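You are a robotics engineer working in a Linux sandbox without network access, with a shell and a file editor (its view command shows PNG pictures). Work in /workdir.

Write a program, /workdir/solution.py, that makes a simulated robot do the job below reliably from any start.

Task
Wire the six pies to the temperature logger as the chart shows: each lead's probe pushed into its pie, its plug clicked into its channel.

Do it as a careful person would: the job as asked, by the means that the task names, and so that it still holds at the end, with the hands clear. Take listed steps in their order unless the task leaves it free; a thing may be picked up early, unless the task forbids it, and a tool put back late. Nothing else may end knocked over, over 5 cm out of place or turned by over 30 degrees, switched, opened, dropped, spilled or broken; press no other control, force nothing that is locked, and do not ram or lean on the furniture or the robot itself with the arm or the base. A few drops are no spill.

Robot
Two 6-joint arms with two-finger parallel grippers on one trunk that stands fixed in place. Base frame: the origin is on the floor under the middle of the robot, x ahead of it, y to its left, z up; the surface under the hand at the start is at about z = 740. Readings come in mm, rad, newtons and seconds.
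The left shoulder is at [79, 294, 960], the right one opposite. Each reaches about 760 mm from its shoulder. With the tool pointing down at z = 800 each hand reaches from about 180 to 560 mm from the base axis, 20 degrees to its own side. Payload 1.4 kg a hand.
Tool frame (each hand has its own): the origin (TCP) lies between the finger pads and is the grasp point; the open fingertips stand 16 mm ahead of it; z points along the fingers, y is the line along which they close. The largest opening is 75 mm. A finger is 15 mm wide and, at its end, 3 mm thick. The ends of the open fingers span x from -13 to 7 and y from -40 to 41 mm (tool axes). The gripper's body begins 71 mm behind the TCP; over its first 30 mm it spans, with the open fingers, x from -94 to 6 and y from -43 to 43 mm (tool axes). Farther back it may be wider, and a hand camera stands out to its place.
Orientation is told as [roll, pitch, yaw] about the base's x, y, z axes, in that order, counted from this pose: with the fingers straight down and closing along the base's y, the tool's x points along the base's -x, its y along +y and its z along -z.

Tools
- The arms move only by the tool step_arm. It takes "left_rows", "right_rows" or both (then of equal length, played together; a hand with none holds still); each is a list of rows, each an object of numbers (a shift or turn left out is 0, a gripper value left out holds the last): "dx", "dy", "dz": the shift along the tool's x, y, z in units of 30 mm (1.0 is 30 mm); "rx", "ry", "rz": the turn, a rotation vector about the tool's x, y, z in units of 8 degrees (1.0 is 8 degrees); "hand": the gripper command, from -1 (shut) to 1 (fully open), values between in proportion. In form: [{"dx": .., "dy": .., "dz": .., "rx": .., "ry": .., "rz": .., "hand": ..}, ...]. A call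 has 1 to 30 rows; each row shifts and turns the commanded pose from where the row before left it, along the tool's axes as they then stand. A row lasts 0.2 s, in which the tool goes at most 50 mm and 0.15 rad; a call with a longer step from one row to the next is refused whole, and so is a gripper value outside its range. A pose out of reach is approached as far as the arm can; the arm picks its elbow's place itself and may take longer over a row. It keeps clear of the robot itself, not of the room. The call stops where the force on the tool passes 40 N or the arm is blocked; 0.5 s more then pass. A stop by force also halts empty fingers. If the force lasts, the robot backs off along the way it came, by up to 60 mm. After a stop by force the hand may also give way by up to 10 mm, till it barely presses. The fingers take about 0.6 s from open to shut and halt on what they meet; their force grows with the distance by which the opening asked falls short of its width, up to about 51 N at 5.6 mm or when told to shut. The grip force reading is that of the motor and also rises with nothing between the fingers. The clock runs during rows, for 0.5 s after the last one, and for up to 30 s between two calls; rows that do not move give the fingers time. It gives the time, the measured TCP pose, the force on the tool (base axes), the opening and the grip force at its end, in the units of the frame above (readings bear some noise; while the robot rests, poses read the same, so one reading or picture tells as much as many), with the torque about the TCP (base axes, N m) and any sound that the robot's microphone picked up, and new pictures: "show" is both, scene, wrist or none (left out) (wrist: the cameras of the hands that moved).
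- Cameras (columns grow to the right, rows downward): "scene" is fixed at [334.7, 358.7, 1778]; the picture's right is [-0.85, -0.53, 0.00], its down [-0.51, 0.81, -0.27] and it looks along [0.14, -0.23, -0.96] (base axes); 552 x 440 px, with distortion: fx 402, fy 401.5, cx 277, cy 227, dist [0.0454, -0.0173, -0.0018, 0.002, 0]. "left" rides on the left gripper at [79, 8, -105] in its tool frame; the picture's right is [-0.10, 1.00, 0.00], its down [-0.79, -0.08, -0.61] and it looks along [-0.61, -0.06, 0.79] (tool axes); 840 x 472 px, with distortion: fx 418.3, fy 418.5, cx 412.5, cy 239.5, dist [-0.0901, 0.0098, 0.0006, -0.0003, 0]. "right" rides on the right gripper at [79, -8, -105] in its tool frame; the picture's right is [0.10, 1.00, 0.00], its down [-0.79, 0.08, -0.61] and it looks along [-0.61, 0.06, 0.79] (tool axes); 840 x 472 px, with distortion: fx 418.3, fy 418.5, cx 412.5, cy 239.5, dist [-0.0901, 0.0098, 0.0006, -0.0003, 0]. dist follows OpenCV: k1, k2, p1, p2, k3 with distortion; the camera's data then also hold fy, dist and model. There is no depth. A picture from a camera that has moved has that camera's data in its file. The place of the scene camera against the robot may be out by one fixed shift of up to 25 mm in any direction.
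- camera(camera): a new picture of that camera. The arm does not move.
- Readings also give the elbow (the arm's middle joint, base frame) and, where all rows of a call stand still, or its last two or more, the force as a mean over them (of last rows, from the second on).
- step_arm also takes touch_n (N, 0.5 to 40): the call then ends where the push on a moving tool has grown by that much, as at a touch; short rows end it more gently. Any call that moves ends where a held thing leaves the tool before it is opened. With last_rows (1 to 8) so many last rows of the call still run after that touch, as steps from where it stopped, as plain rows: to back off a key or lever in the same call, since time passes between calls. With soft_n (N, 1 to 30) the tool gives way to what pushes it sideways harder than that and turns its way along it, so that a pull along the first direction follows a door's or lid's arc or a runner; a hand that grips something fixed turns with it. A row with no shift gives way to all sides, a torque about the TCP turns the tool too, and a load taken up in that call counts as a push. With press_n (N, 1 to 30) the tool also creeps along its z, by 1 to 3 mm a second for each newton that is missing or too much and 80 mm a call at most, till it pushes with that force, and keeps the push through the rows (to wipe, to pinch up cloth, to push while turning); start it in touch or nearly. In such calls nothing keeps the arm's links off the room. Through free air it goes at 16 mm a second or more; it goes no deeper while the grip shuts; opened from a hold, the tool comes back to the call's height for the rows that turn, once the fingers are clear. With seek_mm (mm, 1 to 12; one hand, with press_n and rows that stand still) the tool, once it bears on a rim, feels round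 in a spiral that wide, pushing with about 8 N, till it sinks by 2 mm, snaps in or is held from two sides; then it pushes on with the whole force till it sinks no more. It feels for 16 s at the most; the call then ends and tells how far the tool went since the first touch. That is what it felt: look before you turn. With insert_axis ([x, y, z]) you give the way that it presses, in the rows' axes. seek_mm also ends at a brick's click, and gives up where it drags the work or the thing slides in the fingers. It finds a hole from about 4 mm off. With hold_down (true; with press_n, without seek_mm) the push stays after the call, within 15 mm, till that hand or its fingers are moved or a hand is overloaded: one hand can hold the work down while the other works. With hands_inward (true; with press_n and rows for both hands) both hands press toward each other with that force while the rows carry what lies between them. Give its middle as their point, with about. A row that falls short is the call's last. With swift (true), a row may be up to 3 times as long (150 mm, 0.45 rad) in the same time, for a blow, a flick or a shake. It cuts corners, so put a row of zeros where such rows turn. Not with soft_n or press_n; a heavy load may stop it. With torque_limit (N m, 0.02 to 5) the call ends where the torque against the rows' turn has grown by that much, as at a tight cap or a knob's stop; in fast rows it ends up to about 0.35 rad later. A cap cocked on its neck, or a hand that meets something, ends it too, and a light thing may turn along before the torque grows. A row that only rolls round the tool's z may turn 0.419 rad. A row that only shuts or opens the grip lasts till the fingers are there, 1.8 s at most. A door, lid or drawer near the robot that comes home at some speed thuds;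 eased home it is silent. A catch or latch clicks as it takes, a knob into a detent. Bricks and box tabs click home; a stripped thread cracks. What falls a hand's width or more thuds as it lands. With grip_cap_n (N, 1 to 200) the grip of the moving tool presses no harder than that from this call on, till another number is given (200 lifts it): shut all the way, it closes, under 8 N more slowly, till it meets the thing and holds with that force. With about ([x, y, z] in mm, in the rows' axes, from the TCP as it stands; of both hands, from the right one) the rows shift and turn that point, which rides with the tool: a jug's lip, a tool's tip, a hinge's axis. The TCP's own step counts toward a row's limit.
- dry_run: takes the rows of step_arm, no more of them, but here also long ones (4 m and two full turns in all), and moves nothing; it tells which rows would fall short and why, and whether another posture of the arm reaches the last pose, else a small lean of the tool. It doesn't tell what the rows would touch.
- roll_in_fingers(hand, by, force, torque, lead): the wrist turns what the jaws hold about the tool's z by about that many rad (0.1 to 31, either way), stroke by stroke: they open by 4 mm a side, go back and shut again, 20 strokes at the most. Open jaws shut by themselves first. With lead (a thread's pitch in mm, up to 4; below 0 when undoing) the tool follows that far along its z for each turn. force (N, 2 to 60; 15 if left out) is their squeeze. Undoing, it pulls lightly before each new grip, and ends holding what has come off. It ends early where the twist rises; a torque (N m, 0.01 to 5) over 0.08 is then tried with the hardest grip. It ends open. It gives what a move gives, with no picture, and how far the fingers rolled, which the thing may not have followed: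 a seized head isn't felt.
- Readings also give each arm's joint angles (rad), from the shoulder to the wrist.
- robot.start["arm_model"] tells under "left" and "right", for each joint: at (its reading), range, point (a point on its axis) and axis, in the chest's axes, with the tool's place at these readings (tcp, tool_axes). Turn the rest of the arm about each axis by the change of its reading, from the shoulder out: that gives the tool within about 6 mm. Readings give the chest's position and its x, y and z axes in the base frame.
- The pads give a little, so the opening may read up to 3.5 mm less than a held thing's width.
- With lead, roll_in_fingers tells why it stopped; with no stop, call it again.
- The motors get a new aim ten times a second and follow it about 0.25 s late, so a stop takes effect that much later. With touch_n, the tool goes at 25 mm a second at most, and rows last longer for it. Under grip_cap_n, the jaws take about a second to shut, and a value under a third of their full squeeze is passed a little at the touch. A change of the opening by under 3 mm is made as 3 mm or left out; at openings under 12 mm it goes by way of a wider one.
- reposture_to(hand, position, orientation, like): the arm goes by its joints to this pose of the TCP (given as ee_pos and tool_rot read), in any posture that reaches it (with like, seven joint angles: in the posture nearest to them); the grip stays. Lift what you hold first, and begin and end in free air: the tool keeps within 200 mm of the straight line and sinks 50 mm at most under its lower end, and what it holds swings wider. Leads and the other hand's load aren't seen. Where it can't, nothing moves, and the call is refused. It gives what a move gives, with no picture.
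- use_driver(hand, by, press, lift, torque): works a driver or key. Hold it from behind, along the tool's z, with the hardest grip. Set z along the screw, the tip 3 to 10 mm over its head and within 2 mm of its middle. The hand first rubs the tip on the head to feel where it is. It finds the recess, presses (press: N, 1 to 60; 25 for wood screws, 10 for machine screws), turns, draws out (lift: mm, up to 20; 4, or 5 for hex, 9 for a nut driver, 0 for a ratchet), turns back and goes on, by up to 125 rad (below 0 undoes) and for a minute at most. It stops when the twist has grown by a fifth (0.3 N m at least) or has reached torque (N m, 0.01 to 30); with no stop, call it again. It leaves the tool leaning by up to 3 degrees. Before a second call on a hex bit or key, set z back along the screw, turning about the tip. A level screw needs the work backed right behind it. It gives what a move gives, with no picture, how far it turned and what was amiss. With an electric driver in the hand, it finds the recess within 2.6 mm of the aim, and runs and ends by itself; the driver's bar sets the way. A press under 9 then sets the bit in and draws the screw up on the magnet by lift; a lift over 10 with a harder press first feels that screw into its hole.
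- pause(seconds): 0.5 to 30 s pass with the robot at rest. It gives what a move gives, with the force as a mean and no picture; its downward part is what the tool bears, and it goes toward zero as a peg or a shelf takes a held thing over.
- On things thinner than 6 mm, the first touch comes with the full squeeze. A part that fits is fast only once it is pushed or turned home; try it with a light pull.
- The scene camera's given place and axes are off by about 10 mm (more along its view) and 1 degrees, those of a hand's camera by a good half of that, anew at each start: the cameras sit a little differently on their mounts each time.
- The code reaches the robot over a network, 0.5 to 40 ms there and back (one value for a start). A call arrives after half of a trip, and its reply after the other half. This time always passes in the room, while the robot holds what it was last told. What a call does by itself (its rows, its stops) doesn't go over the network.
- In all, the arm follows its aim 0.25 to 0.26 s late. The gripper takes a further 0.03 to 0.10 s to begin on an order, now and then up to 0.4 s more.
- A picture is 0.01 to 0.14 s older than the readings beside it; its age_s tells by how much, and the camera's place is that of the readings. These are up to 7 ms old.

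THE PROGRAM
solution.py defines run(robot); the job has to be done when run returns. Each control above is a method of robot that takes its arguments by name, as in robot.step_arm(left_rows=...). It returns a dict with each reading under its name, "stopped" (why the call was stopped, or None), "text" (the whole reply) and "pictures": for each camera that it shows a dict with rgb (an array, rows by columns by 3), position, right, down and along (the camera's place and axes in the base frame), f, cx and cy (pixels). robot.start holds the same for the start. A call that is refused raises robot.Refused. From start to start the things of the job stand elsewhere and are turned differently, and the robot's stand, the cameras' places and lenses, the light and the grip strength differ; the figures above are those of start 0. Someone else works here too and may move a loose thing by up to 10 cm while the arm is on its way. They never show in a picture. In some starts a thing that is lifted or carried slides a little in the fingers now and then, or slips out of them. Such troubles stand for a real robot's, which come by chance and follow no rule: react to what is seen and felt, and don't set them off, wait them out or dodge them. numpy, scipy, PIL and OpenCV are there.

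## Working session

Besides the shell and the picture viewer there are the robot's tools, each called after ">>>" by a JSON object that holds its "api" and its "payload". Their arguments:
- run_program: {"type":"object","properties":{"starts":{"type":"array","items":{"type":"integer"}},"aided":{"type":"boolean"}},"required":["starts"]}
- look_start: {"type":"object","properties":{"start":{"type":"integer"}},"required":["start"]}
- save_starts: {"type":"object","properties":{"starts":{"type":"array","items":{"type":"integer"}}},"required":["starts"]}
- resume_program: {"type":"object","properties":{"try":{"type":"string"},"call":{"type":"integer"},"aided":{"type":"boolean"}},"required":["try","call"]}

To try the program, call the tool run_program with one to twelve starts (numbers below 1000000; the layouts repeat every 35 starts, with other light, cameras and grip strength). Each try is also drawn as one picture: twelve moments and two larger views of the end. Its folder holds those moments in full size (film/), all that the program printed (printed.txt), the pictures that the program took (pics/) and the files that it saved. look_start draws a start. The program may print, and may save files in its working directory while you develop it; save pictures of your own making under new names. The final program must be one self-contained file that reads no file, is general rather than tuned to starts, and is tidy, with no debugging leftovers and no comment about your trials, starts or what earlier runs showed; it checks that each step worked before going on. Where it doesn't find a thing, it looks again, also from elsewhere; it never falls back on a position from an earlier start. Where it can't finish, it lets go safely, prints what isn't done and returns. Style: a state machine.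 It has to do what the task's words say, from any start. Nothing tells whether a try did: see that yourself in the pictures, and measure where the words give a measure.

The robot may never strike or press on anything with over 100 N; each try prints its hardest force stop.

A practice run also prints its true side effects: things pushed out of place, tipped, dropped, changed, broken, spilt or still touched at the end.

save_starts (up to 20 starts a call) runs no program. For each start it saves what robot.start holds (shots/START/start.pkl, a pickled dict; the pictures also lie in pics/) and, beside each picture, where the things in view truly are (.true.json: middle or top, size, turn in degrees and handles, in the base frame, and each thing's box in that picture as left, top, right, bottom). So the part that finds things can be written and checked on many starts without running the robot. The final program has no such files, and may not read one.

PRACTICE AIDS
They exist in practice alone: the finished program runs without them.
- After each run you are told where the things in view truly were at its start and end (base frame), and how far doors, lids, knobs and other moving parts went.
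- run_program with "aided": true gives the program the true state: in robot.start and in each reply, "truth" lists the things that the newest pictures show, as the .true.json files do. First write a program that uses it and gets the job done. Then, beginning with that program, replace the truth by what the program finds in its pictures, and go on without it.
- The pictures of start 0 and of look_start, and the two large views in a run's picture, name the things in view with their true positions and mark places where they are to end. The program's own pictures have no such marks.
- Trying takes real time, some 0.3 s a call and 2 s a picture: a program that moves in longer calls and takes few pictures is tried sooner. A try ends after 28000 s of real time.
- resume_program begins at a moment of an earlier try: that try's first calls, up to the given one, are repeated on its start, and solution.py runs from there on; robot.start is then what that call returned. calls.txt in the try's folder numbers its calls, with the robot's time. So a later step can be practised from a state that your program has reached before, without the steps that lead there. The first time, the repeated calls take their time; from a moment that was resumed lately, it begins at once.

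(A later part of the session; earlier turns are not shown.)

```bash
cd /workdir && cat dev/p1_geom.py dev/p2_arm.py
```

```text
import copy
import itertools

import cv2
import numpy as np
from scipy.optimize import least_squares
from scipy.spatial.transform import Rotation
import harness as H  # dev

# Lengths are in mm, in the base frame unless said otherwise.
TABLE_Z = 740.0
PIE_Z = 791.6                    # height of the pies' holes
SOCKET_Z = PIE_Z + 3.4           # height of the logger's top
PIE_PITCH, SOCKET_PITCH = 82.0, 36.0
PIE_GRID = PIE_PITCH * np.array([[x, y, 0] for x in (.5, -.5) for y in (1, 0, -1)])   # A..F
SOCKET_ROW = SOCKET_PITCH * np.array([[0, 2.5 - i, 0] for i in range(6)])             # 1..6
FINGERTIP = np.array([6.0, 1.5, 15.5])   # corner seen by the hand's camera, y beyond half the opening
FULL_OPENING = 75.0
UP = np.array([0.0, 0.0, 1.0])
FINGERS_DOWN = np.diag([-1.0, 1.0, -1.0])


# ---------------------------------------------------------------- geometry

def unit(v):
    v = np.asarray(v, float)
    return v / np.maximum(np.linalg.norm(v, axis=-1, keepdims=True), 1e-9)


def norm(v):
    return np.linalg.norm(v, axis=-1)


def rot(w):
    """Rotation matrices of rotation vectors."""
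    w = np.asarray(w, float)
    return Rotation.from_rotvec(w.reshape(-1, 3)).as_matrix().reshape(w.shape + (3,))


def rotvec(R):
    return Rotation.from_matrix(R.reshape(-1, 3, 3)).as_rotvec().reshape(R.shape[:-1])


def turn(R, v):
    return (R @ np.asarray(v, float)[..., None])[..., 0]


def inverse(R):
    return np.swapaxes(R, -1, -2)


def orthonormal(columns):
    u, _, v = np.linalg.svd(np.array(columns, float).T)
    return u @ v


def about_z(degrees):
    return rot(np.multiply.outer(np.radians(degrees), UP))


def about_y(degrees):
    return rot(np.multiply.outer(np.radians(degrees), [0, 1, 0]))


def leaning(yaw, tilt):
    """Tool axes with the fingers leaning from straight down toward the compass direction yaw."""
    return about_z(yaw) @ about_y(-np.asarray(tilt)) @ FINGERS_DOWN


def heading(v):
    return np.degrees(np.arctan2(v[..., 1], v[..., 0]))


def angle_between(a, b):
    return np.degrees(np.arccos(np.clip(np.sum(unit(a) * unit(b), -1), -1, 1)))


def placed(points, pose, z):
    """Points of a thing that stands at pose = (x, y, yaw) at height z."""
    return points @ about_z(pose[2]).T + [pose[0], pose[1], z]


def plane_grid(x0, x1, y0, y1, z, step):
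    x, y = np.meshgrid(np.arange(x0, x1, step), np.arange(y0, y1, step), indexing="ij")
    return np.stack([x, y, np.full(x.shape, float(z))], -1)


# ---------------------------------------------------------------- arm model

class Kinematics:
    """The nominal arm; every method works on stacks of postures."""

    def __init__(self, model, chest):
        self.used = [i for i, axis in enumerate(model["axis"]) if np.any(axis)]
        self.at = np.array(model["at"])[self.used]
        self.low, self.high = np.array(model["range"])[self.used].T
        self.points = np.array(model["point"])[self.used] + chest
        self.axes = unit(np.array(model["axis"])[self.used])
        self.tcp = np.array(model["tcp"]) + chest
        self.tool = orthonormal(model["tool_axes"])

    def forward(self, q):
        """TCP, tool axes, and a point on and the direction of each joint's axis."""
        q = np.asarray(q, float)
        turns = rot((q - self.at)[..., None] * self.axes)
        R = np.broadcast_to(np.eye(3), q.shape[:-1] + (3, 3))
        t = np.zeros(q.shape[:-1] + (3,))
        points, axes = [], []
        for k in range(6):
            points.append(R @ self.points[k] + t)
            axes.append(R @ self.axes[k])
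            R = R @ turns[..., k, :, :]
            t = points[-1] - R @ self.points[k]
        return R @ self.tcp + t, R @ self.tool, np.stack(points, -2), np.stack(axes, -2)

    def solve(self, p, R, start=None):
        """Joint angles for poses, and their distance (rad) from the limits: below 0 if out of reach."""
        shape = np.broadcast_shapes(np.shape(p)[:-1], np.shape(R)[:-2])
        q = np.broadcast_to(self.at if start is None else start, shape + (6,)).copy()
        weight = np.array([1, 1, 1, 200, 200, 200.0])
        for _ in range(30):
            now_p, now_R, points, axes = self.forward(q)
            error = np.concatenate([p - now_p, rotvec(R @ inverse(now_R))], -1) * weight
            if norm(error).max() < .03:
                break
            Jt = np.concatenate([np.cross(axes, now_p[..., None, :] - points), axes], -1) * weight
            step = np.linalg.solve(Jt @ inverse(Jt) + 30 * np.eye(6), Jt @ error[..., None])[..., 0]
            step /= np.maximum(1, np.abs(step).max(-1, keepdims=True) / .4)
            q = np.clip(q + step, self.low, self.high)
        room = np.minimum(q - self.low, self.high - q)
        room[..., 2] = np.minimum(room[..., 2], .5 * (q[..., 2] - .3))     # a stretched elbow is a limit too
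        return q, np.where(norm(error) < 1, room.min(-1), -.01 * norm(error))


class Posture:
    """What the error model needs to know of joint angles q, last moved in the given directions."""

    MIDDLE = np.array([.5, .5, 1.3, 1.1, 1.57, 0])

    def __init__(self, kin, q, direction):
        p, R, self.points, self.axes = kin.forward(q)
        P, A = self.points, self.axes
        masses = [(1.0, (P[..., 1, :] + P[..., 2, :]) / 2), (.9, (P[..., 2, :] + P[..., 3, :]) / 2),
                  (.4, P[..., 4, :]), (.4, P[..., 5, :]), (.7, p + R @ [-40, 0, -90])]
        torque = np.zeros(np.shape(q))
        for link, (mass, centre) in enumerate(masses):
            moment = np.cross(centre[..., None, :] - P, -9.81e-3 * mass * UP)
            torque += np.sum(moment * A, -1) * (np.arange(6) <= link + 1)
        d = q - self.MIDDLE
        self.terms = np.stack([np.ones_like(d), d, np.sin(2 * d), np.cos(2 * d), torque,
                               np.tanh(torque / .1), direction + 0 * d], -2)
        along = np.stack([np.broadcast_to([1.0, 0, 0], p.shape), A[..., 0, :], unit(P[..., 2, :] - P[..., 1, :]),
                          A[..., 4, :], A[..., 3, :], A[..., 4, :]], -2)
        self.across = np.stack([along, np.cross(A, along)], -3)


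class Errors:
    """How the true arm and its camera differ from their readings; a vector with a prior.

    It holds the camera's mount, a shift of the arm's base, each joint's angle error as a sum
    of the terms of Posture, and the skew of each joint's axis. Angles are in degrees."""

    MEAN = np.concatenate([np.zeros(9), np.zeros(24), [0, 0, .3, .3, 0, 0], [0, .05, 0, .1, .05, .05],
                           [-.11, -.04, 0, -.03, -.08, -.02], np.zeros(12)])
    SPREAD = np.concatenate([[7, 7, 9, .9, .9, .9, 1.5, 1.5, 1.5], [2] * 6, [.9] * 6, [.3] * 12,
                             [.01, .2, .3, .6, .5, .3], [.01, .1, .1, .2, .25, .4], [.04] * 6, [.4] * 12])

    def __init__(self, values):
        self.values = values

    def correct(self, posture, p, R):
        """True pose of something on the hand that is read at (p, R)."""
        x = self.values
        angle = np.sum(posture.terms * x[9:51].reshape(7, 6), -2)
        skew = np.sum(posture.across * x[51:].reshape(2, 6, 1), -3)
        turns = rot(np.radians(posture.axes * angle[..., None] + skew))
        for k in range(5, -1, -1):
            pivot = posture.points[..., k, :]
            p, R = pivot + turn(turns[..., k, :, :], p - pivot), turns[..., k, :, :] @ R
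        return p + x[6:9], R

    def mounted(self, p, R):
        """Pose of the camera that is said to be at (p, R), as it really sits on its mount."""
        return p + R @ self.values[:3], R @ rot(np.radians(self.values[3:6]))


# ---------------------------------------------------------------- pictures

class View:
    """A picture with its camera's lens and pose (pos, and R with the columns right, down, along)."""

    def __init__(self, picture):
        self.rgb = picture["rgb"]
        self.focal = np.array([picture["f"], picture.get("fy", picture["f"])])
        self.centre = np.array([picture["cx"], picture["cy"]])
        self.dist = np.array(picture.get("dist", np.zeros(5)), float)
        self.pos = np.array(picture["position"], float)
        self.R = orthonormal([picture["right"], picture["down"], picture["along"]])

    def pixels(self, local):
        z = np.maximum(local[..., 2], 1e-3)
        x, y = local[..., 0] / z, local[..., 1] / z
        r2 = np.minimum(x * x + y * y, 2.5)
        k1, k2, p1, p2, k3 = self.dist
        gain = 1 + r2 * (k1 + r2 * (k2 + r2 * k3))
        return np.stack([x * gain + 2 * p1 * x * y + p2 * (r2 + 2 * x * x),
                         y * gain + p1 * (r2 + 2 * y * y) + 2 * p2 * x * y], -1) * self.focal + self.centre

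    def project(self, points):
        return self.pixels((np.asarray(points, float) - self.pos) @ self.R)

    def inside(self, uv, border=1):
        size = np.array(self.rgb.shape[1::-1])
        return np.all((uv >= border) & (uv <= size - 1 - border), -1)

    def rays(self, uv):
        K = np.array([[self.focal[0], 0, self.centre[0]], [0, self.focal[1], self.centre[1]], [0, 0, 1]])
        xy = cv2.undistortPoints(np.array(uv, float).reshape(-1, 1, 2), K, self.dist).reshape(-1, 2)
        return unit(np.c_[xy, np.ones(len(xy))] @ self.R.T).reshape(np.shape(uv)[:-1] + (3,))

    def on_plane(self, uv, z):
        rays = self.rays(uv)
        return self.pos + rays * ((z - self.pos[2]) / rays[..., 2])[..., None]

    def sample(self, points, image=None):
        """The picture's values at a 2-D array of points, and which of them are in view."""
        uv = self.project(points).astype(np.float32)
        image = self.rgb if image is None else image
        return cv2.remap(image, uv[..., 0], uv[..., 1], cv2.INTER_LINEAR), self.inside(uv)


def silhouette(view, parts):
    """Where a picture shows convex parts, given by their corners."""
    mask = np.zeros(view.rgb.shape[:2], np.uint8)
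    for corners in parts:
        if np.min((corners - view.pos) @ view.R[:, 2]) > 5:
            cv2.fillConvexPoly(mask, cv2.convexHull(np.int32(np.round(view.project(corners)))), 1)
    return mask


def box_corners(low, high):
    return np.array(list(itertools.product(*zip(low, high))), float)


def ring_kernel(inner, outer):
    n = int(outer) + 1
    radius = np.hypot(*np.mgrid[-n:n + 1, -n:n + 1])
    return ((radius >= inner) & (radius <= outer)).astype(np.uint8)


def find_holes(view, kind, middle, half):
    """Pixels of the round holes of pies (grey on crust) or sockets (dark on white) in a patch."""
    step = .7
    z = PIE_Z if kind == "pie" else SOCKET_Z
    grid = plane_grid(middle[0] - half[0], middle[0] + half[0], middle[1] - half[1], middle[1] + half[1], z, step)
    image, seen = view.sample(grid)
    red, green, blue = cv2.split(cv2.GaussianBlur(image.astype(np.float32) + 3, (0, 0), .6 / step))
    warmth = (red - blue) / (red + blue)
    if kind == "pie":
        level, fits, kernel = red - blue, seen & (warmth > .2), ring_kernel(4.8 / step, 8 / step)
    else:
        level, fits, kernel = green, seen & (warmth < .22) & (green > 45), ring_kernel(5.3 / step, 6.3 / step)
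    around = cv2.erode(level * fits, kernel)
    score = (around - level) / np.maximum(cv2.dilate(level, kernel), 5) * (around > 8)
    n = int(4.5 / step)
    offsets = np.stack(np.mgrid[-n:n + 1, -n:n + 1], -1)
    holes = []
    for i, j in np.argwhere((score == cv2.dilate(score, np.ones((11, 11)))) & (score > .2)):
        if n <= i < score.shape[0] - n and n <= j < score.shape[1] - n:
            depth = (around[i, j] - level[i - n:i + n + 1, j - n:j + n + 1]) / (around[i, j] - level[i, j])
            weight = np.clip(depth - .25, 0, .5) * (norm(offsets) <= n)
            if 2 * step * np.sqrt(np.sum(weight > .25) / np.pi) > 2.9:
                holes.append(grid[i, j] + np.r_[step * np.tensordot(weight, offsets) / weight.sum(), 0])
    return view.project(np.reshape(holes, (-1, 3)))


def match_pattern(model, found, reach, warp, tolerance):
    """Pairs {model index: found index} under the best shift (up to reach) and turn or scale (up to warp)."""
    model, found = model[:, 0] + 1j * model[:, 1], found[:, 0] + 1j * found[:, 1]
    best, pairs = 0, {}
    for i, j in itertools.combinations(range(len(model)), 2):
        factor = (found[:, None] - found[None]) / (model[i] - model[j])
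        for a, b in np.argwhere(np.abs(factor - 1) < warp):
            moved = (model - model[i]) * factor[a, b] + found[a]
            shift = abs(moved.mean() - model.mean())
            gaps = np.abs(moved[:, None] - found[None])
            near = gaps.min(1) < tolerance
            score = near.sum() - gaps.min(1)[near].sum() / tolerance / 3 - .4 * shift / reach
            if shift < reach and score > best:
                best, pairs = score, {k: gaps[k].argmin() for k in np.flatnonzero(near)}
    return pairs


def find_fingertip(rgb, guess):
    """Pixel of the tip of a dark finger that points up the picture near guess, or None."""
    x0, y0 = int(guess[0]) - 50, int(guess[1]) - 55
    patch = cv2.GaussianBlur(rgb[y0:y0 + 135, x0:x0 + 100, 0].astype(np.float32), (0, 0), .7)
    patch = cv2.resize(patch, None, fx=4, fy=4, interpolation=cv2.INTER_CUBIC)
    dark, light = np.percentile(patch[-120:], 12), np.median(patch[:240])
    mask = cv2.morphologyEx((patch < .55 * dark + .45 * light).astype(np.uint8), cv2.MORPH_OPEN, np.ones((7, 7)))
    count, labels, stats, _ = cv2.connectedComponentsWithStats(mask)
    rooted = [i for i in range(1, count) if stats[i, 1] + stats[i, 3] == mask.shape[0]]
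    if not rooted or light < 1.8 * dark:
        return None
    mask = labels == max(rooted, key=lambda i: stats[i, 4])
    width = mask.sum(1) / 4
    top = np.argmax(width >= 3)
    if top < 8 or top + 100 >= len(width) or not (8 < width[top + 40] < 21 and 14 < width[top + 100] < 40):
        return None
    column = np.nonzero(mask[top + 8:top + 20])[1].mean()
    return np.array([x0, y0]) + (np.array([column, top]) + .5) / 4 - .5


# ---------------------------------------------------------------- the arms

STIFFNESS = np.array([80.0, 80, 80, 12, 10, 10])                 # of the joints, N m/rad
STICKING = np.radians([.22, .33, .18, .25, .2, .25])              # how far each joint trails its aim


class Trouble(Exception):
    """A step did not work."""


class Arm:
    """One arm. Poses (p, R) are true ones; read and commanded poses are in the motors' terms."""

    def __init__(self, rig, name):
        start = rig.robot.start
        self.rig, self.name = rig, name
        self.side = 1 if name == "left" else -1
        self.kin = Kinematics(start["arm_model"][name], np.array(start["chest position"]))
        self.base = self.kin.points[0]
        self.errors = Errors(Errors.MEAN.copy())
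        self.direction = np.zeros(6)
        self.turning_point = None
        self.sag = np.zeros(6)
        self.swing_bias = 5.0         # how much farther than reckoned the other hand swings what this one holds
        self.read(start)
        self.commanded = self.read_pose
        camera = View(start["pictures"][name])
        p, R = self.read_pose
        self.mount = (camera.pos - p) @ R, R.T @ camera.R
        self.wood = wood_colour(camera.rgb)
        self.fingertips = []          # (point in the tool frame, pixel)
        self.sightings = []           # views in which holes were measured

    def read(self, reply):
        name = self.name
        self.q = np.array(reply[name + "_joint angles"])[self.kin.used]
        R = Rotation.from_euler("xyz", reply[name + "_tool_rot"]).as_matrix() @ FINGERS_DOWN
        self.read_pose = np.array(reply[name + "_ee_pos"], float), R
        self.force = np.array(reply[name + "_force"], float)
        self.torque = np.array(reply[name + "_ft_torque"], float)
        self.width, self.squeeze = reply[name + "_width"], reply[name + "_gripper_force"]
        if self.turning_point is None:
            self.turning_point = self.q
        travel = self.q - self.turning_point
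        self.direction = np.clip(self.direction + np.where(np.abs(travel) > .004, travel / .006, 0), -1, 1)
        self.turning_point = np.where(np.abs(travel) > .004, self.q, self.turning_point)

    @property
    def pose(self):
        return self.errors.correct(Posture(self.kin, self.q, self.direction), *self.read_pose)

    @property
    def camera_mount(self):
        """The camera's true place and axes in the tool frame."""
        return self.errors.mounted(*self.mount)

    def reading_for(self, p, R):
        """Pose to command, joint angles and room to the limits for true poses."""
        aim_p, aim_R, q = np.asarray(p, float), R, self.q
        for _ in range(3):
            q, _ = self.kin.solve(aim_p, aim_R, q)
            direction = np.clip(self.direction + (q - self.q) / .006, -1, 1)
            true_p, true_R = self.errors.correct(Posture(self.kin, q, direction), aim_p, aim_R)
            aim_p, aim_R = aim_p + p - true_p, R @ inverse(true_R) @ aim_R
        return (aim_p, aim_R) + self.kin.solve(aim_p, aim_R, q)

    def path(self, waypoints, step=36.0):
        """Poses to command, a row apart, through true waypoints: straight, or by the joints where they must."""
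        poses, (p0, R0), q0 = [], self.commanded, self.q
        for p, R in waypoints:
            p1, R1, q1, room = self.reading_for(p, R)
            if room < 0:
                raise Trouble("a pose is out of the %s arm's reach" % self.name)
            swing = rotvec(R0.T @ R1)
            n = max(1, int(np.ceil(max(norm(p1 - p0) / step, norm(swing) / min(.13, step / 150)))))
            share = np.arange(1, n + 1)[:, None] / n
            ps, Rs = p0 + share * (p1 - p0), R0 @ rot(share * swing)
            if n > 2 and self.kin.solve(ps, Rs, q0 + share * (q1 - q0))[1].min() < .005:
                share = np.arange(1, 2 * n + 1)[:, None] / (2 * n)
                ps, Rs = self.kin.forward(q0 + share * (q1 - q0))[:2]
                ps[-1], Rs[-1] = p1, R1
            poses += zip(ps, Rs)
            p0, R0, q0 = p1, R1, q1
        return poses

    def in_short_steps(self, poses):
        """The poses to command, with more between them where a row would be too long."""
        steps = []
        for (p0, R0), (p1, R1) in zip([self.commanded] + poses, poses):
            swing = rotvec(R0.T @ R1)
            n = int(max(norm(p1 - p0) / 46, norm(swing) / .14)) + 1
            steps += [(p0 + k / n * (p1 - p0), R0 @ rot(k / n * swing)) for k in range(1, n + 1)]
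        return steps

    def rows(self, poses, opening=None):
        """Rows of step_arm that lead through poses to command."""
        rows = []
        for p, R in poses:
            p0, R0 = self.commanded
            values = np.r_[(p - p0) @ R0 / 30, np.degrees(rotvec(R0.T @ R)) / 8]
            rows.append(dict(zip(("dx", "dy", "dz", "rx", "ry", "rz"), map(float, values))))
            if opening is not None:
                rows[-1]["hand"] = 2 * opening / FULL_OPENING - 1
            self.commanded = p, R
        return rows

    def move(self, *waypoints, step=36.0, opening=None, **options):
        return self.rig.drive({self: self.path(waypoints, step)}, opening, **options)

    def joints_for(self, pose):
        return self.kin.solve(*pose, self.q)[0]

    def learn_sag(self, way, trust):
        """Note how far the joints hang from their aims, having last moved the given way (-1 to 1)."""
        trailing = self.joints_for(self.commanded) - self.joints_for(self.read_pose)
        self.sag = self.sag + trust * (trailing - STICKING * way - self.sag)

    def nudge(self, p, R, free=True):
        """A short move to a true pose that allows for the joints' sag and friction."""
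        now_p, now_R = self.pose
        q = self.joints_for(self.read_pose)
        goal = self.joints_for((self.read_pose[0] + p - now_p, R @ now_R.T @ self.read_pose[1]))
        way = np.sign(goal - q) * (np.abs(goal - q) > .0005)
        shares = np.r_[np.linspace(0, 1, 2 + int(norm(p - now_p) / 8)), 1]
        aims = [q + share * (goal - q) + self.sag + (1 if share else .7) * STICKING * way for share in shares]
        reply = self.rig.drive({self: [self.kin.forward(aim)[:2] for aim in aims]}, contact=True)
        if free and not reply["stopped"]:
            self.learn_sag(way, .5 * np.abs(way))
        H.log("nudge", self.name, "asked", p - now_p, "left", p - self.pose[0], "F", self.force)  # dev
        return reply

    def settle(self, p, R, tolerance=.6, rounds=3):
        """Bring the tool close to a true pose nearby."""
        for _ in range(rounds):
            if norm(self.pose[0] - p) > tolerance:
                self.nudge(p, R)

    def pressing(self, p, R, force, point):
        """The pose to command so that the tool stays at the read pose (p, R) and pushes with a force at a point."""
        q = self.joints_for((p, R))
        _, _, points, axes = self.kin.forward(q)
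        torque = np.cross(axes, (point - points) / 1000) @ force
        return self.kin.forward(q + torque / STIFFNESS)[:2]

    def stay(self, rows=1, opening=None, **options):
        return self.rig.drive({self: [self.commanded] * rows}, opening, **options)

    def view(self, picture):
        view = View(picture)
        view.arm, view.q, view.direction = self, self.q, self.direction
        view.width, view.read_pose = self.width, (view.pos, view.R)
        view.wood, view.mount = self.wood, self.camera_mount
        self.locate(view)
        return view

    def locate(self, view):
        posture = Posture(self.kin, view.q, view.direction)
        view.pos, view.R = self.errors.correct(posture, *self.errors.mounted(*view.read_pose))

    def look(self):
        reply = self.rig.robot.camera(camera=self.name)
        view = self.view(reply["pictures"][self.name])
        H.seen(view)  # dev
        return view

    def measure_fingertips(self, view):
        p, R = self.camera_mount
        for sign in (-1, 1):
            point = (FINGERTIP + [0, view.width / 2, 0]) * [1, sign, 1]
            pixel = find_fingertip(view.rgb, view.pixels((point - p) @ R))
            if pixel is not None:
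                self.fingertips.append((point, pixel))


class Rig:
    """Both arms, and the tin and the logger by which they are calibrated."""

    def __init__(self, robot):
        self.robot = robot
        self.arms = self.left, self.right = Arm(self, "left"), Arm(self, "right")
        self.lens = View(robot.start["pictures"]["left"])
        self.tin = self.logger = None        # x, y, yaw

    def other(self, arm):
        return self.right if arm is self.left else self.left

    def drive(self, paths, opening=None, contact=False, **options):
        """Play paths of one or both arms; the reply of the last call, or of the one that was stopped."""
        before = {arm: arm.commanded for arm in paths}
        paths = {arm: arm.in_short_steps(path) for arm, path in paths.items()}
        count = max(map(len, paths.values()))
        for first in range(0, count, 30):
            rows = {arm.name + "_rows": arm.rows((path + path[-1:] * count)[first:min(first + 30, count)], opening)
                    for arm, path in paths.items()}
            reply = self.robot.step_arm(**rows, **options)
            for arm in self.arms:
                arm.read(reply)
            if reply["stopped"]:
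                break
        for arm, path in paths.items():
            (p, R), (aim_p, aim_R) = arm.read_pose, arm.commanded
            if reply["stopped"] or not contact and (norm(p - aim_p) > 14 or norm(rotvec(R.T @ aim_R)) > .07):
                H.log("RESYNC", arm.name, reply["stopped"], p - aim_p)  # dev
                arm.commanded, arm.sag = arm.read_pose, np.zeros(6)
            elif not contact:
                way = np.tanh((arm.joints_for(path[-1]) - arm.joints_for(([before[arm]] + path)[-2])) / STICKING)
                arm.learn_sag(way, float(np.abs(way).max() > .5))
        return reply

    @property
    def holes(self):
        """Pies A to F, then sockets 1 to 6."""
        return self.holes_at(self.tin, self.logger)

    @staticmethod
    def holes_at(tin, logger):
        return np.vstack([placed(PIE_GRID, tin, PIE_Z), placed(SOCKET_ROW, logger, SOCKET_Z)])

    def boxes(self):
        """Pose, lowest and highest corner of the tin, its pies, the logger and the chart behind it."""
        return [(self.tin, [-96, -128, TABLE_Z], [81, 128, 777]), (self.tin, [-74, -115, 777], [74, 115, 795]),
                (self.logger, [-30, -123, TABLE_Z], [60, 123, SOCKET_Z]), (self.logger, [85, -165, TABLE_Z], [150, 165, 950])]

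    def clearance(self, points):
        """Distance of points from the boxes; below 0 inside them."""
        distances = []
        for pose, low, high in self.boxes():
            local = (points - [pose[0], pose[1], 0]) @ about_z(pose[2])
            outside = np.maximum(low - local, local - high)
            distances.append(norm(np.maximum(outside, 0)) + np.minimum(outside.max(-1), 0))
        return np.min(distances, 0)

    def calibrate(self):
        """Fit both arms' errors and the places of tin and logger to everything that was measured."""
        size = len(Errors.MEAN)
        data = []
        for arm in self.arms:
            views = arm.sightings
            seen = [(i, k, uv) for i, view in enumerate(views) for k, uv in view.holes.items()]
            stack = lambda get: np.array([get(view) for view in views])
            posture = Posture(arm.kin, stack(lambda v: v.q), stack(lambda v: v.direction)) if views else None
            data.append((posture, stack(lambda v: v.read_pose[0]), stack(lambda v: v.read_pose[1]),
                         [np.array(c) for c in zip(*seen)], [np.array(c) for c in zip(*arm.fingertips)]))
        places = np.r_[self.tin, self.logger]

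        def misfit(x, which):
            posture, p, R, seen, tips = data[which]
            scaled = x[6 + which * size:][:size]
            errors, parts = Errors(Errors.MEAN + scaled * Errors.SPREAD), [np.zeros((0, 2))]
            if seen:
                p, R = errors.correct(posture, *errors.mounted(p, R))
                index, hole, uv = seen
                points = self.holes_at(x[:3], x[3:6])[hole]
                parts.append((self.lens.pixels(turn(inverse(R[index]), points - p[index])) - uv) / .7)
            if tips:
                p, R = errors.mounted(*self.arms[which].mount)
                parts.append((self.lens.pixels((tips[0] - p) @ R) - tips[1]) / .5)
            r = np.vstack(parts).ravel()
            return np.r_[r / (1 + r * r / 16) ** .25, scaled]

        x = np.concatenate([places] + [(arm.errors.values - Errors.MEAN) / Errors.SPREAD for arm in self.arms])
        for _ in range(6):
            normal, gradient = np.diag(np.r_[np.full(6, 1e-3), np.zeros(2 * size)]), np.zeros(len(x))
            for which in (0, 1):
                free = np.r_[:6, 6 + which * size:6 + (which + 1) * size]
                r = misfit(x, which)
                J = np.array([misfit(x + 1e-3 * (np.arange(len(x)) == k), which) - r for k in free]) / 1e-3
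                normal[np.ix_(free, free)] += J @ J.T
                gradient[free] += J @ r
            step = np.linalg.solve(normal, gradient)
            x = x - step
            if np.abs(step).max() < .05:
                break
        self.tin, self.logger = x[:3], x[3:6]
        for which, arm in enumerate(self.arms):
            arm.errors = Errors(Errors.MEAN + x[6 + which * size:][:size] * Errors.SPREAD)
            for view in arm.sightings:
                arm.locate(view)

    def fit_view(self, view, points, pixels, spread=(30, 6)):
        """Correct a view's pose by known points; the largest misfit in pixels."""
        p, R = view.pos, view.R

        def misfit(x):
            view.pos, view.R = p + x[:3], rot(np.radians(x[3:])) @ R
            return np.r_[(view.project(points) - pixels).ravel() / .3, x / np.repeat(spread, 3)]

        misfit(least_squares(misfit, np.zeros(6)).x)
        return norm(view.project(points) - pixels).max()

    def identify_holes(self, view, reach=12.0, warp=.06):
        """Set view.holes = {index in self.holes: pixel} for the holes that the view shows."""
        holes = self.holes
        pixels = [find_holes(view, "pie", self.tin, (85 + reach, 115 + reach)),
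                  find_holes(view, "socket", self.logger, (45 + reach, 110 + reach))]
        view.holes = {}
        for first, found, z in ((0, pixels[0], PIE_Z), (6, pixels[1], SOCKET_Z)):
            if len(found) >= 2:
                pairs = match_pattern(holes[first:first + 6], view.on_plane(found, z), reach, warp, 3 + 30 * warp)
                if len(pairs) >= 3:
                    view.holes.update({first + k: found[j] for k, j in pairs.items()})
                    self.fit_view(view, holes[list(view.holes)], np.array(list(view.holes.values())))
                    reach = min(reach, 14)
        return view.holes
```

```bash
cd /workdir && cat dev/p3_ends.py dev/p4_survey.py
```

```text
# ---------------------------------------------------------------- the leads' ends in pictures

# Logarithms of red/green and blue/green, less those of the table's wood.
TINTS = {"wood": (0, 0), "crust": (.3, -.35), "grey": (-.17, .36), "red": (.85, .3), "green": (-.9, -.13),
         "blue": (-.6, 1.0), "purple": (.4, 1.35)}
BODY_RADIUS = 5.75
BODY_LENGTH = {"plug": 27.0, "probe": 34.0}
GRIP_TO_FRONT = {kind: length - 5.5 for kind, length in BODY_LENGTH.items()}
PIN_LENGTH = {"plug": 15.0, "probe": 32.0}
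PIN_RADIUS = {"plug": 1.8, "probe": 1.5}
AXIS_Z = TABLE_Z + BODY_RADIUS           # height of the axis of an end that lies on the table


def wood_colour(rgb):
    pixels = rgb[::4, ::4].reshape(-1, 3) + 1.0
    red, blue = np.log(pixels[:, [0, 2]] / pixels[:, [1]]).T
    wood = (red > .05) & (red < .5) & (blue < -.3) & (blue > -.8) & (pixels[:, 1] > 45)
    return np.median(pixels[wood], 0) if wood.sum() > 500 else None


def against_wood(image, wood):
    """Logarithms of a picture's colours less those of the wood nearby, so that shade drops out."""
    ratio = np.log((image + 3) / np.float32(wood + 3))
    small = ratio[::4, ::4]
    weight = np.float32((norm(small[..., [0, 2]] - small[..., [1]]) < .17) & (small[..., 1] > -1.5))[..., None]
    sums = cv2.GaussianBlur(np.dstack([small * weight, weight]), (0, 0), 3.5)
    return ratio - cv2.resize(sums[..., :3] / (sums[..., 3:] + .01), image.shape[1::-1])


def ramp(x):
    return np.clip(x + .5, 0, 1)


def hand_parts(width):
    """Corners of the convex parts of a gripper in its tool frame: both fingers and the body."""
    finger = np.array([[6, 0, 16], [6, 3.5, 16], [-4, 0, 16], [-4, 3.5, 16], [6, 0, -75], [6, 31, -55],
                       [6, 31, -75], [-80, 0, -58], [-70, 34, -50], [-60, 34, -75]]) + [0, width / 2, 0]
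    return [finger, finger * [1, -1, 1], box_corners((-94, -60, -100), (0, 60, -57))]


def in_tool_frame(view):
    """The view with its camera's pose given in the frame of the hand that carries it."""
    view = copy.copy(view)
    view.pos, view.R = view.mount
    return view


def hand_mask(view):
    return silhouette(in_tool_frame(view), hand_parts(view.width))


class End:
    """A probe or plug: the middle of its body's front face, and the direction in which its pin points."""

    def __init__(self, kind, front, axis):
        self.kind, self.front, self.axis = kind, front, axis

    def along(self, distance):
        return self.front + np.multiply.outer(distance, self.axis)

    @property
    def tip(self):
        return self.along(PIN_LENGTH[self.kind])

    @property
    def middle(self):
        return self.along(-BODY_LENGTH[self.kind] / 2)

    @property
    def grip(self):
        return self.along(-GRIP_TO_FRONT[self.kind])

    def carried(self, p, R):
        """This end, given in the frame (p, R), in the base frame."""
        return End(self.kind, p + turn(R, self.front), turn(R, self.axis))

    def strip(self, view, along, across):
        """Points beside the axis, as a camera sees it."""
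        points = self.along(along)
        return points + np.asarray(across)[..., None] * unit(np.cross(points - view.pos, self.axis))


def outline_of(kind):
    """Rows of: along, across, radius by which it bulges along, outward along and across, weight."""
    length, pin, r = BODY_LENGTH[kind], PIN_LENGTH[kind], BODY_RADIUS
    half = [(s, r, 0, 0, 1, 1) for s in np.linspace(2.5 - length, -2, 9)]
    half += [(0, t, np.sqrt((r - .3) ** 2 - t * t), 1, .2, 1.5) for t in (2.8, 3.5, 4.2)]
    half += [(-length, t, -np.sqrt((r - .3) ** 2 - t * t), -1, .2, 2.5) for t in (4.3, 4.8)]
    half += [(-length - s, 3.7 - .105 * s, 0, 0, 1, 1) for s in (4.5, 6.5, 8.5)]
    half += [(s, PIN_RADIUS[kind], 0, 0, 1, .7) for s in np.linspace(5, pin - 5, 5)] + [(pin - .3, .3, 0, 1, 0, .5)]
    return np.vstack([half, np.array(half) * [1, -1, 1, 1, -1, 1]])


OUTLINES = {kind: outline_of(kind) for kind in BODY_LENGTH}


class Sight:
    """A view in which ends of one colour are sought, leaving out what lies behind the given convex parts.

    An end is sought among those that place(x) gives for stacks of parameters x, scaled to about a mm.
    Of its outline, only what lies less than `back` behind the front face is used."""

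    def __init__(self, view, colour, hidden=(), back=50.0):
        self.view, self.back = view, back
        self.image = cv2.GaussianBlur(view.rgb.astype(np.float32), (0, 0), .7)
        ratio = against_wood(self.image, view.wood)
        tint = ratio[..., [0, 2]] - ratio[..., [1]]
        distance = {name: norm(tint - np.float32(centre)) for name, centre in TINTS.items()}

        def share(*names):
            nearest = lambda inside: np.min([d for name, d in distance.items() if (name in names) == inside], 0)
            return ramp((nearest(False) - nearest(True)) / .3)

        self.grey, brightness = share("grey"), ratio.mean(-1)
        if colour == "white":
            self.own = self.grey * ramp((brightness - .1) / .2)
        elif colour == "black":
            sheen = 2.6 * np.clip(tint[..., 1] - tint[..., 0], 0, .52) ** 2
            self.own = share("grey", "wood") * ramp((sheen - .72 - brightness) / .2)
        else:
            self.own = share(colour)
        self.ratio = ratio  # dev
        self.shown = 1 - np.float32(hand_mask(view) | silhouette(view, hidden))
        self.layers = np.dstack([self.image, self.own])

    def table(self, kind):
        return OUTLINES[kind][OUTLINES[kind][:, 0] > -self.back]

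    def outline(self, end):
        """Points of the outline of a stack of ends, their outward directions, and their weights where in view."""
        along, across, bulge, out_along, out_across, weight = self.table(end.kind).T[..., None]
        axis = end.axis[:, None]
        points = end.front[:, None] + along * axis
        sideways = np.cross(unit(points - self.view.pos), axis)
        sine = np.clip(norm(sideways), .35, 1)[..., None]
        points = points + (bulge * np.sqrt(1 - sine ** 2) * axis + across * sideways) / sine
        shown, seen = self.view.sample(points, self.shown)
        return points, (out_along * axis + out_across * sideways) / sine, weight[:, 0] * shown * seen

    def quality(self, end):
        """How well the picture shows the outlines of a stack of ends, from 0 to 1, and the share of them in view."""
        points, outward, weight = self.outline(end)
        table = self.table(end.kind)
        inner, outer = (self.view.sample(points + sign * outward, self.layers)[0] for sign in (-1, 1))
        edge = np.tanh(3 * norm(inner[..., :3] - outer[..., :3]) / (norm(inner[..., :3] + outer[..., :3]) / 2 + 40))
        painted = .5 * edge * (.3 + .7 * inner[..., 3]) + .5 * (inner[..., 3] - outer[..., 3])
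        value = np.where(table[:, 0] <= 0, painted, edge)
        seen = weight.sum(1) / table[:, 5].sum()
        return np.sum(value * weight, 1) / table[:, 5].sum() / (.7 * seen + .3), seen

    def search(self, place, spans):
        """The best parameters on a grid of unit steps, and their quality."""
        trials = np.array(list(itertools.product(*[np.arange(-n, n + 1.0) for n in spans])))
        scores = self.quality(place(trials))[0] - .03 * np.sum((trials / np.maximum(spans, 1)) ** 2, 1)
        return trials[scores.argmax()], scores.max()

    def refine(self, place, x, spread):
        """The end near place(x) whose outline lies on the picture's edges; spread is how far from 0 x may be."""
        for reach in (1.4, 1.0, .8):
            points, outward, weight = (part[0] for part in self.outline(place(x[None])))
            steps = np.linspace(-reach, reach, 15)
            profile = self.view.sample(points[:, None] + steps[:, None] * outward[:, None], self.image)[0]
            slope = norm(np.gradient(profile, steps, axis=1)) ** 4 + 1e-3
            edges = self.view.project(points + (slope @ steps / slope.sum(1))[:, None] * outward)
            normals = self.view.project(points + outward) - self.view.project(points)
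            normals *= (np.sqrt(weight) * np.minimum(slope.max(1) ** .25 / 30, 1) / .15 / norm(normals) ** 2)[:, None]
            for _ in range(3):
                trials = x + .01 * np.eye(len(x) + 1, len(x), -1)
                r = np.sum((self.view.project(self.outline(place(trials))[0]) - edges) * normals, -1)
                J, trust = (r[1:] - r[0]) / .01, 1 / (1 + r[0] ** 2 / 4)
                prior = 1 / np.square(spread)
                x = x - np.linalg.solve(J * trust @ J.T + np.diag(prior), J * trust @ r[0] + prior * x)
        stack = place(x[None])
        end = End(stack.kind, stack.front[0], stack.axis[0])
        end.quality, end.seen = (value[0] for value in self.quality(stack))
        return end

    def band(self, end, layer, first, last, across):
        """A layer's values in rows across the axis, from first to last along it; rows out of view are left out."""
        points = end.strip(self.view, np.arange(first, last)[:, None], [across])
        shown, seen = self.view.sample(points, self.shown)
        seen = (seen & (shown > .5)).all(1)
        return self.view.sample(points, layer)[0][seen if seen.mean() > .5 else seen & False]

    def steel(self, end, first, last):
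        """How much greyer than its sides a stretch of the axis ahead of the body is; NaN if it is hidden."""
        grey = self.band(end, self.grey, first, last, [-4.5, -.7, 0, .7, 4.5])
        return np.mean(grey[:, 1:4].mean(1) - grey[:, [0, 4]].min(1)) if len(grey) else np.nan

    def pointing(self, end):
        """Above 0 if what is ahead of the body differs more from it in colour than what is behind it."""
        length = BODY_LENGTH[end.kind]
        bands = [self.band(end, self.image, first, first + 7, [-1, 0, 1]) for first in (5, -length / 2 - 3, -length - 11)]
        if min(map(len, bands)) == 0:
            return np.nan
        ahead, body, behind = (np.log(np.median(band.max(1), 0) + 15) for band in bands)
        return np.tanh(norm(ahead - body) - norm(behind - body))


def level_end(kind, middle, yaw):
    """Placing of an end that lies level: along, across, and turned in steps of 4 degrees."""
    def place(x):
        axis = about_z(yaw + 4 * x[:, 2])[..., 0]
        return End(kind, middle + x[:, :2] @ about_z(yaw).T[:2] + axis * BODY_LENGTH[kind] / 2, axis)
    return place


def likely_bodies(sight, middle, half, z):
    """Middles and directions of the blobs in a patch that have the size of an end's body."""
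    grid = plane_grid(middle[0] - half[0], middle[0] + half[0], middle[1] - half[1], middle[1] + half[1], z, 1.5)
    own, seen = sight.view.sample(grid, sight.own * sight.shown)
    offsets = 1.5 * np.stack(np.mgrid[-13:14, -13:14], -1)
    yaws, responses = np.arange(0, 180, 12), []
    for yaw in yaws:
        along, across = np.moveaxis(offsets @ about_z(yaw)[:2, :2], -1, 0)
        strips = [(np.abs(along) < 17) & (np.abs(across - at) < width) for at, width in ((0, 5), (-10, 2), (10, 2))]
        inner, *sides = (cv2.filter2D(own * seen, -1, strip / strip.sum()) for strip in strips)
        responses.append(inner - .8 * np.max(sides, 0))
    best = np.max(responses, 0)
    for _ in range(6):
        peak = np.unravel_index(best.argmax(), best.shape)
        if best[peak] < .4:
            return
        yaw = yaws[np.argmax([response[peak] for response in responses])]
        yield grid[peak], yaw
        best[np.all(np.abs((grid - grid[peak]) @ about_z(yaw)) < [34, 9, 1], -1)] = 0


def end_at(sight, middle, yaw):
    """The end that best explains a blob, with its score and whether its kind and direction are sure; or None."""
    fits = []
    for kind, flip in itertools.product(BODY_LENGTH, (0, 180)):
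        place = level_end(kind, middle, yaw + flip)
        end = sight.refine(place, sight.search(place, (9, 3, 3))[0], np.full(3, 9.0))
        signs = np.array([sight.steel(end, 5, 12), sight.pointing(end), sight.steel(end, 20, 29) - .3])
        end.score = end.quality + np.nan_to_num(signs) @ [.1, .25, .2 if kind == "probe" else -.2]
        end.in_view = np.isfinite(signs).all()
        fits.append(end)
    end, second = sorted(fits, key=lambda end: -end.score)[:2]
    across = sight.band(end, sight.own, 3 - BODY_LENGTH[end.kind], -2, [-10, -4, -2, 0, 2, 4, 10])
    across = across.mean(0) if len(across) else np.zeros(7)
    end.filled = np.sort(across[1:6])[2] - .6 * across[[0, 6]].max()
    end.lead = end.score - second.score
    end.sure = end.in_view and second.in_view and end.seen > .7 and end.lead > .08 and end.quality > .45
    return end if end.score > .5 and end.quality > .33 and end.filled > .5 else None


def lying_ends(sight, middle, half, z=AXIS_Z):
    """The ends that lie level in a patch, the clearest first."""
    ends = filter(None, (end_at(sight, *blob) for blob in likely_bodies(sight, middle, half, z)))
    ends = sorted(ends, key=lambda end: -end.score)
    return [end for k, end in enumerate(ends) if all(norm(end.middle - other.middle) > 11 for other in ends[:k])]


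def near_held(held):
    """Placing near a held end, in the tool frame: along it, across it, toward a finger, swung and skewed."""
    sideways = np.array([0.0, 1, 0])
    across = unit(np.cross(sideways, held.axis))

    def place(x):
        axis = unit(about_y(2 * x[:, 3]) @ held.axis + .04 * x[:, 4:] * sideways)
        return End(held.kind, held.grip + x[:, :3] @ [held.axis, across, sideways] + GRIP_TO_FRONT[held.kind] * axis, axis)
    return place


# ---------------------------------------------------------------- survey

def home_pose(arm):
    return np.array([270.0, arm.side * 350, 950]), leaning(0, 0)


def go_home(rig, *arms, **options):
    rig.drive({arm: arm.path([home_pose(arm)]) for arm in arms or rig.arms}, **options)


def nearest_in_reach(arm, p, R, toward):
    """The first pose with some room to the joints' limits on the way from (p, R) to another pose."""
    share = np.linspace(0, 1, 11)[:, None]
    ps, Rs = p + share * (toward[0] - p), R @ rot(share * rotvec(R.T @ toward[1]))
    good = arm.reading_for(ps, Rs)[3] > .04
    k = np.argmax(good) if good.any() else -1
    return ps[k], Rs[k]


def viewpoint(arm, target, distance, yaw, tilt, ahead=0.0):
    """A pose near the one whose camera sees target from this far, some degrees above its fingertips."""
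    R = leaning(yaw, tilt)
    camera = arm.mount[0]
    sight = about_y(ahead) @ unit(FINGERTIP * [1, 0, 1] - camera)
    p = target - R @ (camera + distance * sight)
    radial = heading(target - arm.base)
    easy = arm.base * [1, 1, 0] + about_z(radial) @ [340, 0, min(p[2], 930)]
    return nearest_in_reach(arm, p, R, (easy, leaning(radial, max(tilt, 15))))


def measure_hands(rig):
    """Find where each camera sits by its fingertips, seen against the table at several openings."""
    for shift, opening in ((0, 75), (25, 45), (50, 75), (-25, 45), (75, 60), (-50, 75), (100, 45)):
        arms = [arm for arm in rig.arms if len(arm.fingertips) < 6]
        if not arms:
            return
        poses = {arm: (home_pose(arm)[0] + [abs(shift) + 30, arm.side * shift, -30], leaning(0, 0)) for arm in arms}
        rig.drive({arm: arm.path([pose]) for arm, pose in poses.items()}, opening)
        for arm in arms:
            arm.measure_fingertips(arm.look())
    if min(len(arm.fingertips) for arm in rig.arms) < 3:
        raise Trouble("the fingertips are not seen")


def holes_from_here(arm, kind, middle, half, adjust=lambda view: None):
    """Places of the holes seen with the fingers open and shut, which hide different parts of the picture."""
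    z = PIE_Z if kind == "pie" else SOCKET_Z
    found = []
    for opening in (0, FULL_OPENING) if arm.width < 30 else (FULL_OPENING, 0):
        if abs(arm.width - opening) > 5:
            arm.stay(opening=opening)
        view = arm.look()
        adjust(view)
        pixels = find_holes(view, kind, middle, half)
        for point in view.on_plane(pixels, z) if len(pixels) else []:
            if all(norm(point - other) > 4 for other in found):
                found.append(point)
        yield np.reshape(found, (-1, 3))


def pattern_pose(model, found, middle, reach, tolerance):
    """(x, y, yaw) of a pattern of six holes if all of them are among those found."""
    pairs = match_pattern(model + np.r_[middle[:2], 0], found, reach, .45, tolerance)
    if len(pairs) < 6:
        return None
    points = found[[pairs[k] for k in range(6)]]
    centre = points.mean(0)
    factor = np.vdot(model @ [1, 1j, 0], (points - centre) @ [1, 1j, 0]) / np.sum(model ** 2)
    return np.r_[centre[:2], np.degrees(np.angle(factor))] if abs(abs(factor) - 1) < .17 else None


def find_tin(rig):
    for x, y in ((340, 30), (270, 30), (410, 30), (340, 120), (340, -60), (420, 120), (260, -60)):
        arm = rig.left if y > 0 else rig.right
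        if abs(rig.other(arm).pose[0][1]) < 280:
            go_home(rig, rig.other(arm))
        arm.move(viewpoint(arm, np.array([x, y, PIE_Z]), 320, 0, 0, ahead=3))
        for found in holes_from_here(arm, "pie", (350, 30), (220, 300)):
            rig.tin = pattern_pose(PIE_GRID, found, (350, 30), 300, 10)
            if rig.tin is not None:
                return arm
    raise Trouble("the tin is not found")


def find_logger(rig, arm):
    rig.logger = rig.tin + [150, 0, 0]
    guess = np.r_[rig.logger[:2], PIE_Z]

    def adjust(view):
        pixels = find_holes(view, "pie", rig.tin, (130, 160))
        if len(pixels) >= 4:
            pairs = match_pattern(rig.holes[:6], view.on_plane(pixels, PIE_Z), 38, .15, 7)
            if len(pairs) >= 4:
                rig.fit_view(view, rig.holes[list(pairs)], pixels[list(pairs.values())])

    for dy, yaw, distance, ahead in ((0, -10, 290, -5), (30, -25, 270, 0), (-30, 0, 260, 4), (0, -35, 240, 6)):
        arm.move(viewpoint(arm, guess + [0, dy, 0], distance, arm.side * yaw, 0, ahead))
        for found in holes_from_here(arm, "socket", guess, (100, 200), adjust):
            pose = pattern_pose(SOCKET_ROW, found, guess, 130, 3.5)
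            if pose is not None:
                rig.logger = pose
                return
    raise Trouble("the logger is not found")


def calibrate_arm(rig, arm):
    """Look at tin and logger from postures like those of the work."""
    tin, logger = np.r_[rig.tin[:2], PIE_Z], np.r_[rig.logger[:2], SOCKET_Z]
    between = (2 * tin + logger) / 3
    radial = heading(between - arm.base)
    s = arm.side
    looks = [(between, 300, -s * 10, 0, 3), (between, 270, radial, 10, 5), (tin, 270, -s * 5, -12, 6),
             (tin, 260, radial - s * 40, 5, 8), (between + [0, s * 130, 0], 290, s * 10, 0, 0),
             (between, 270, -s * 85, 15, 8), (between, 280, radial - s * 25, 45, 16), (tin, 230, radial, 35, 10),
             (logger, 220, radial + s * 10, 35, 5), (between, 290, s * 15, 30, 12)]
    for number, look in enumerate(looks):
        arm.move(viewpoint(arm, *look), opening=0)
        view = arm.look()
        if len(rig.identify_holes(view, *((60, .18) if len(arm.sightings) < 2 else (25, .1)))) >= 4:
            arm.sightings.append(view)
            rig.calibrate()
    if len(arm.sightings) < 5:
        raise Trouble("the %s camera does not see enough of the holes" % arm.name)


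def survey(rig):
    go_home(rig)
    measure_hands(rig)
    first = find_tin(rig)
    find_logger(rig, first)
    for arm in (first, rig.other(first)):
        calibrate_arm(rig, arm)
        go_home(rig, arm)
```

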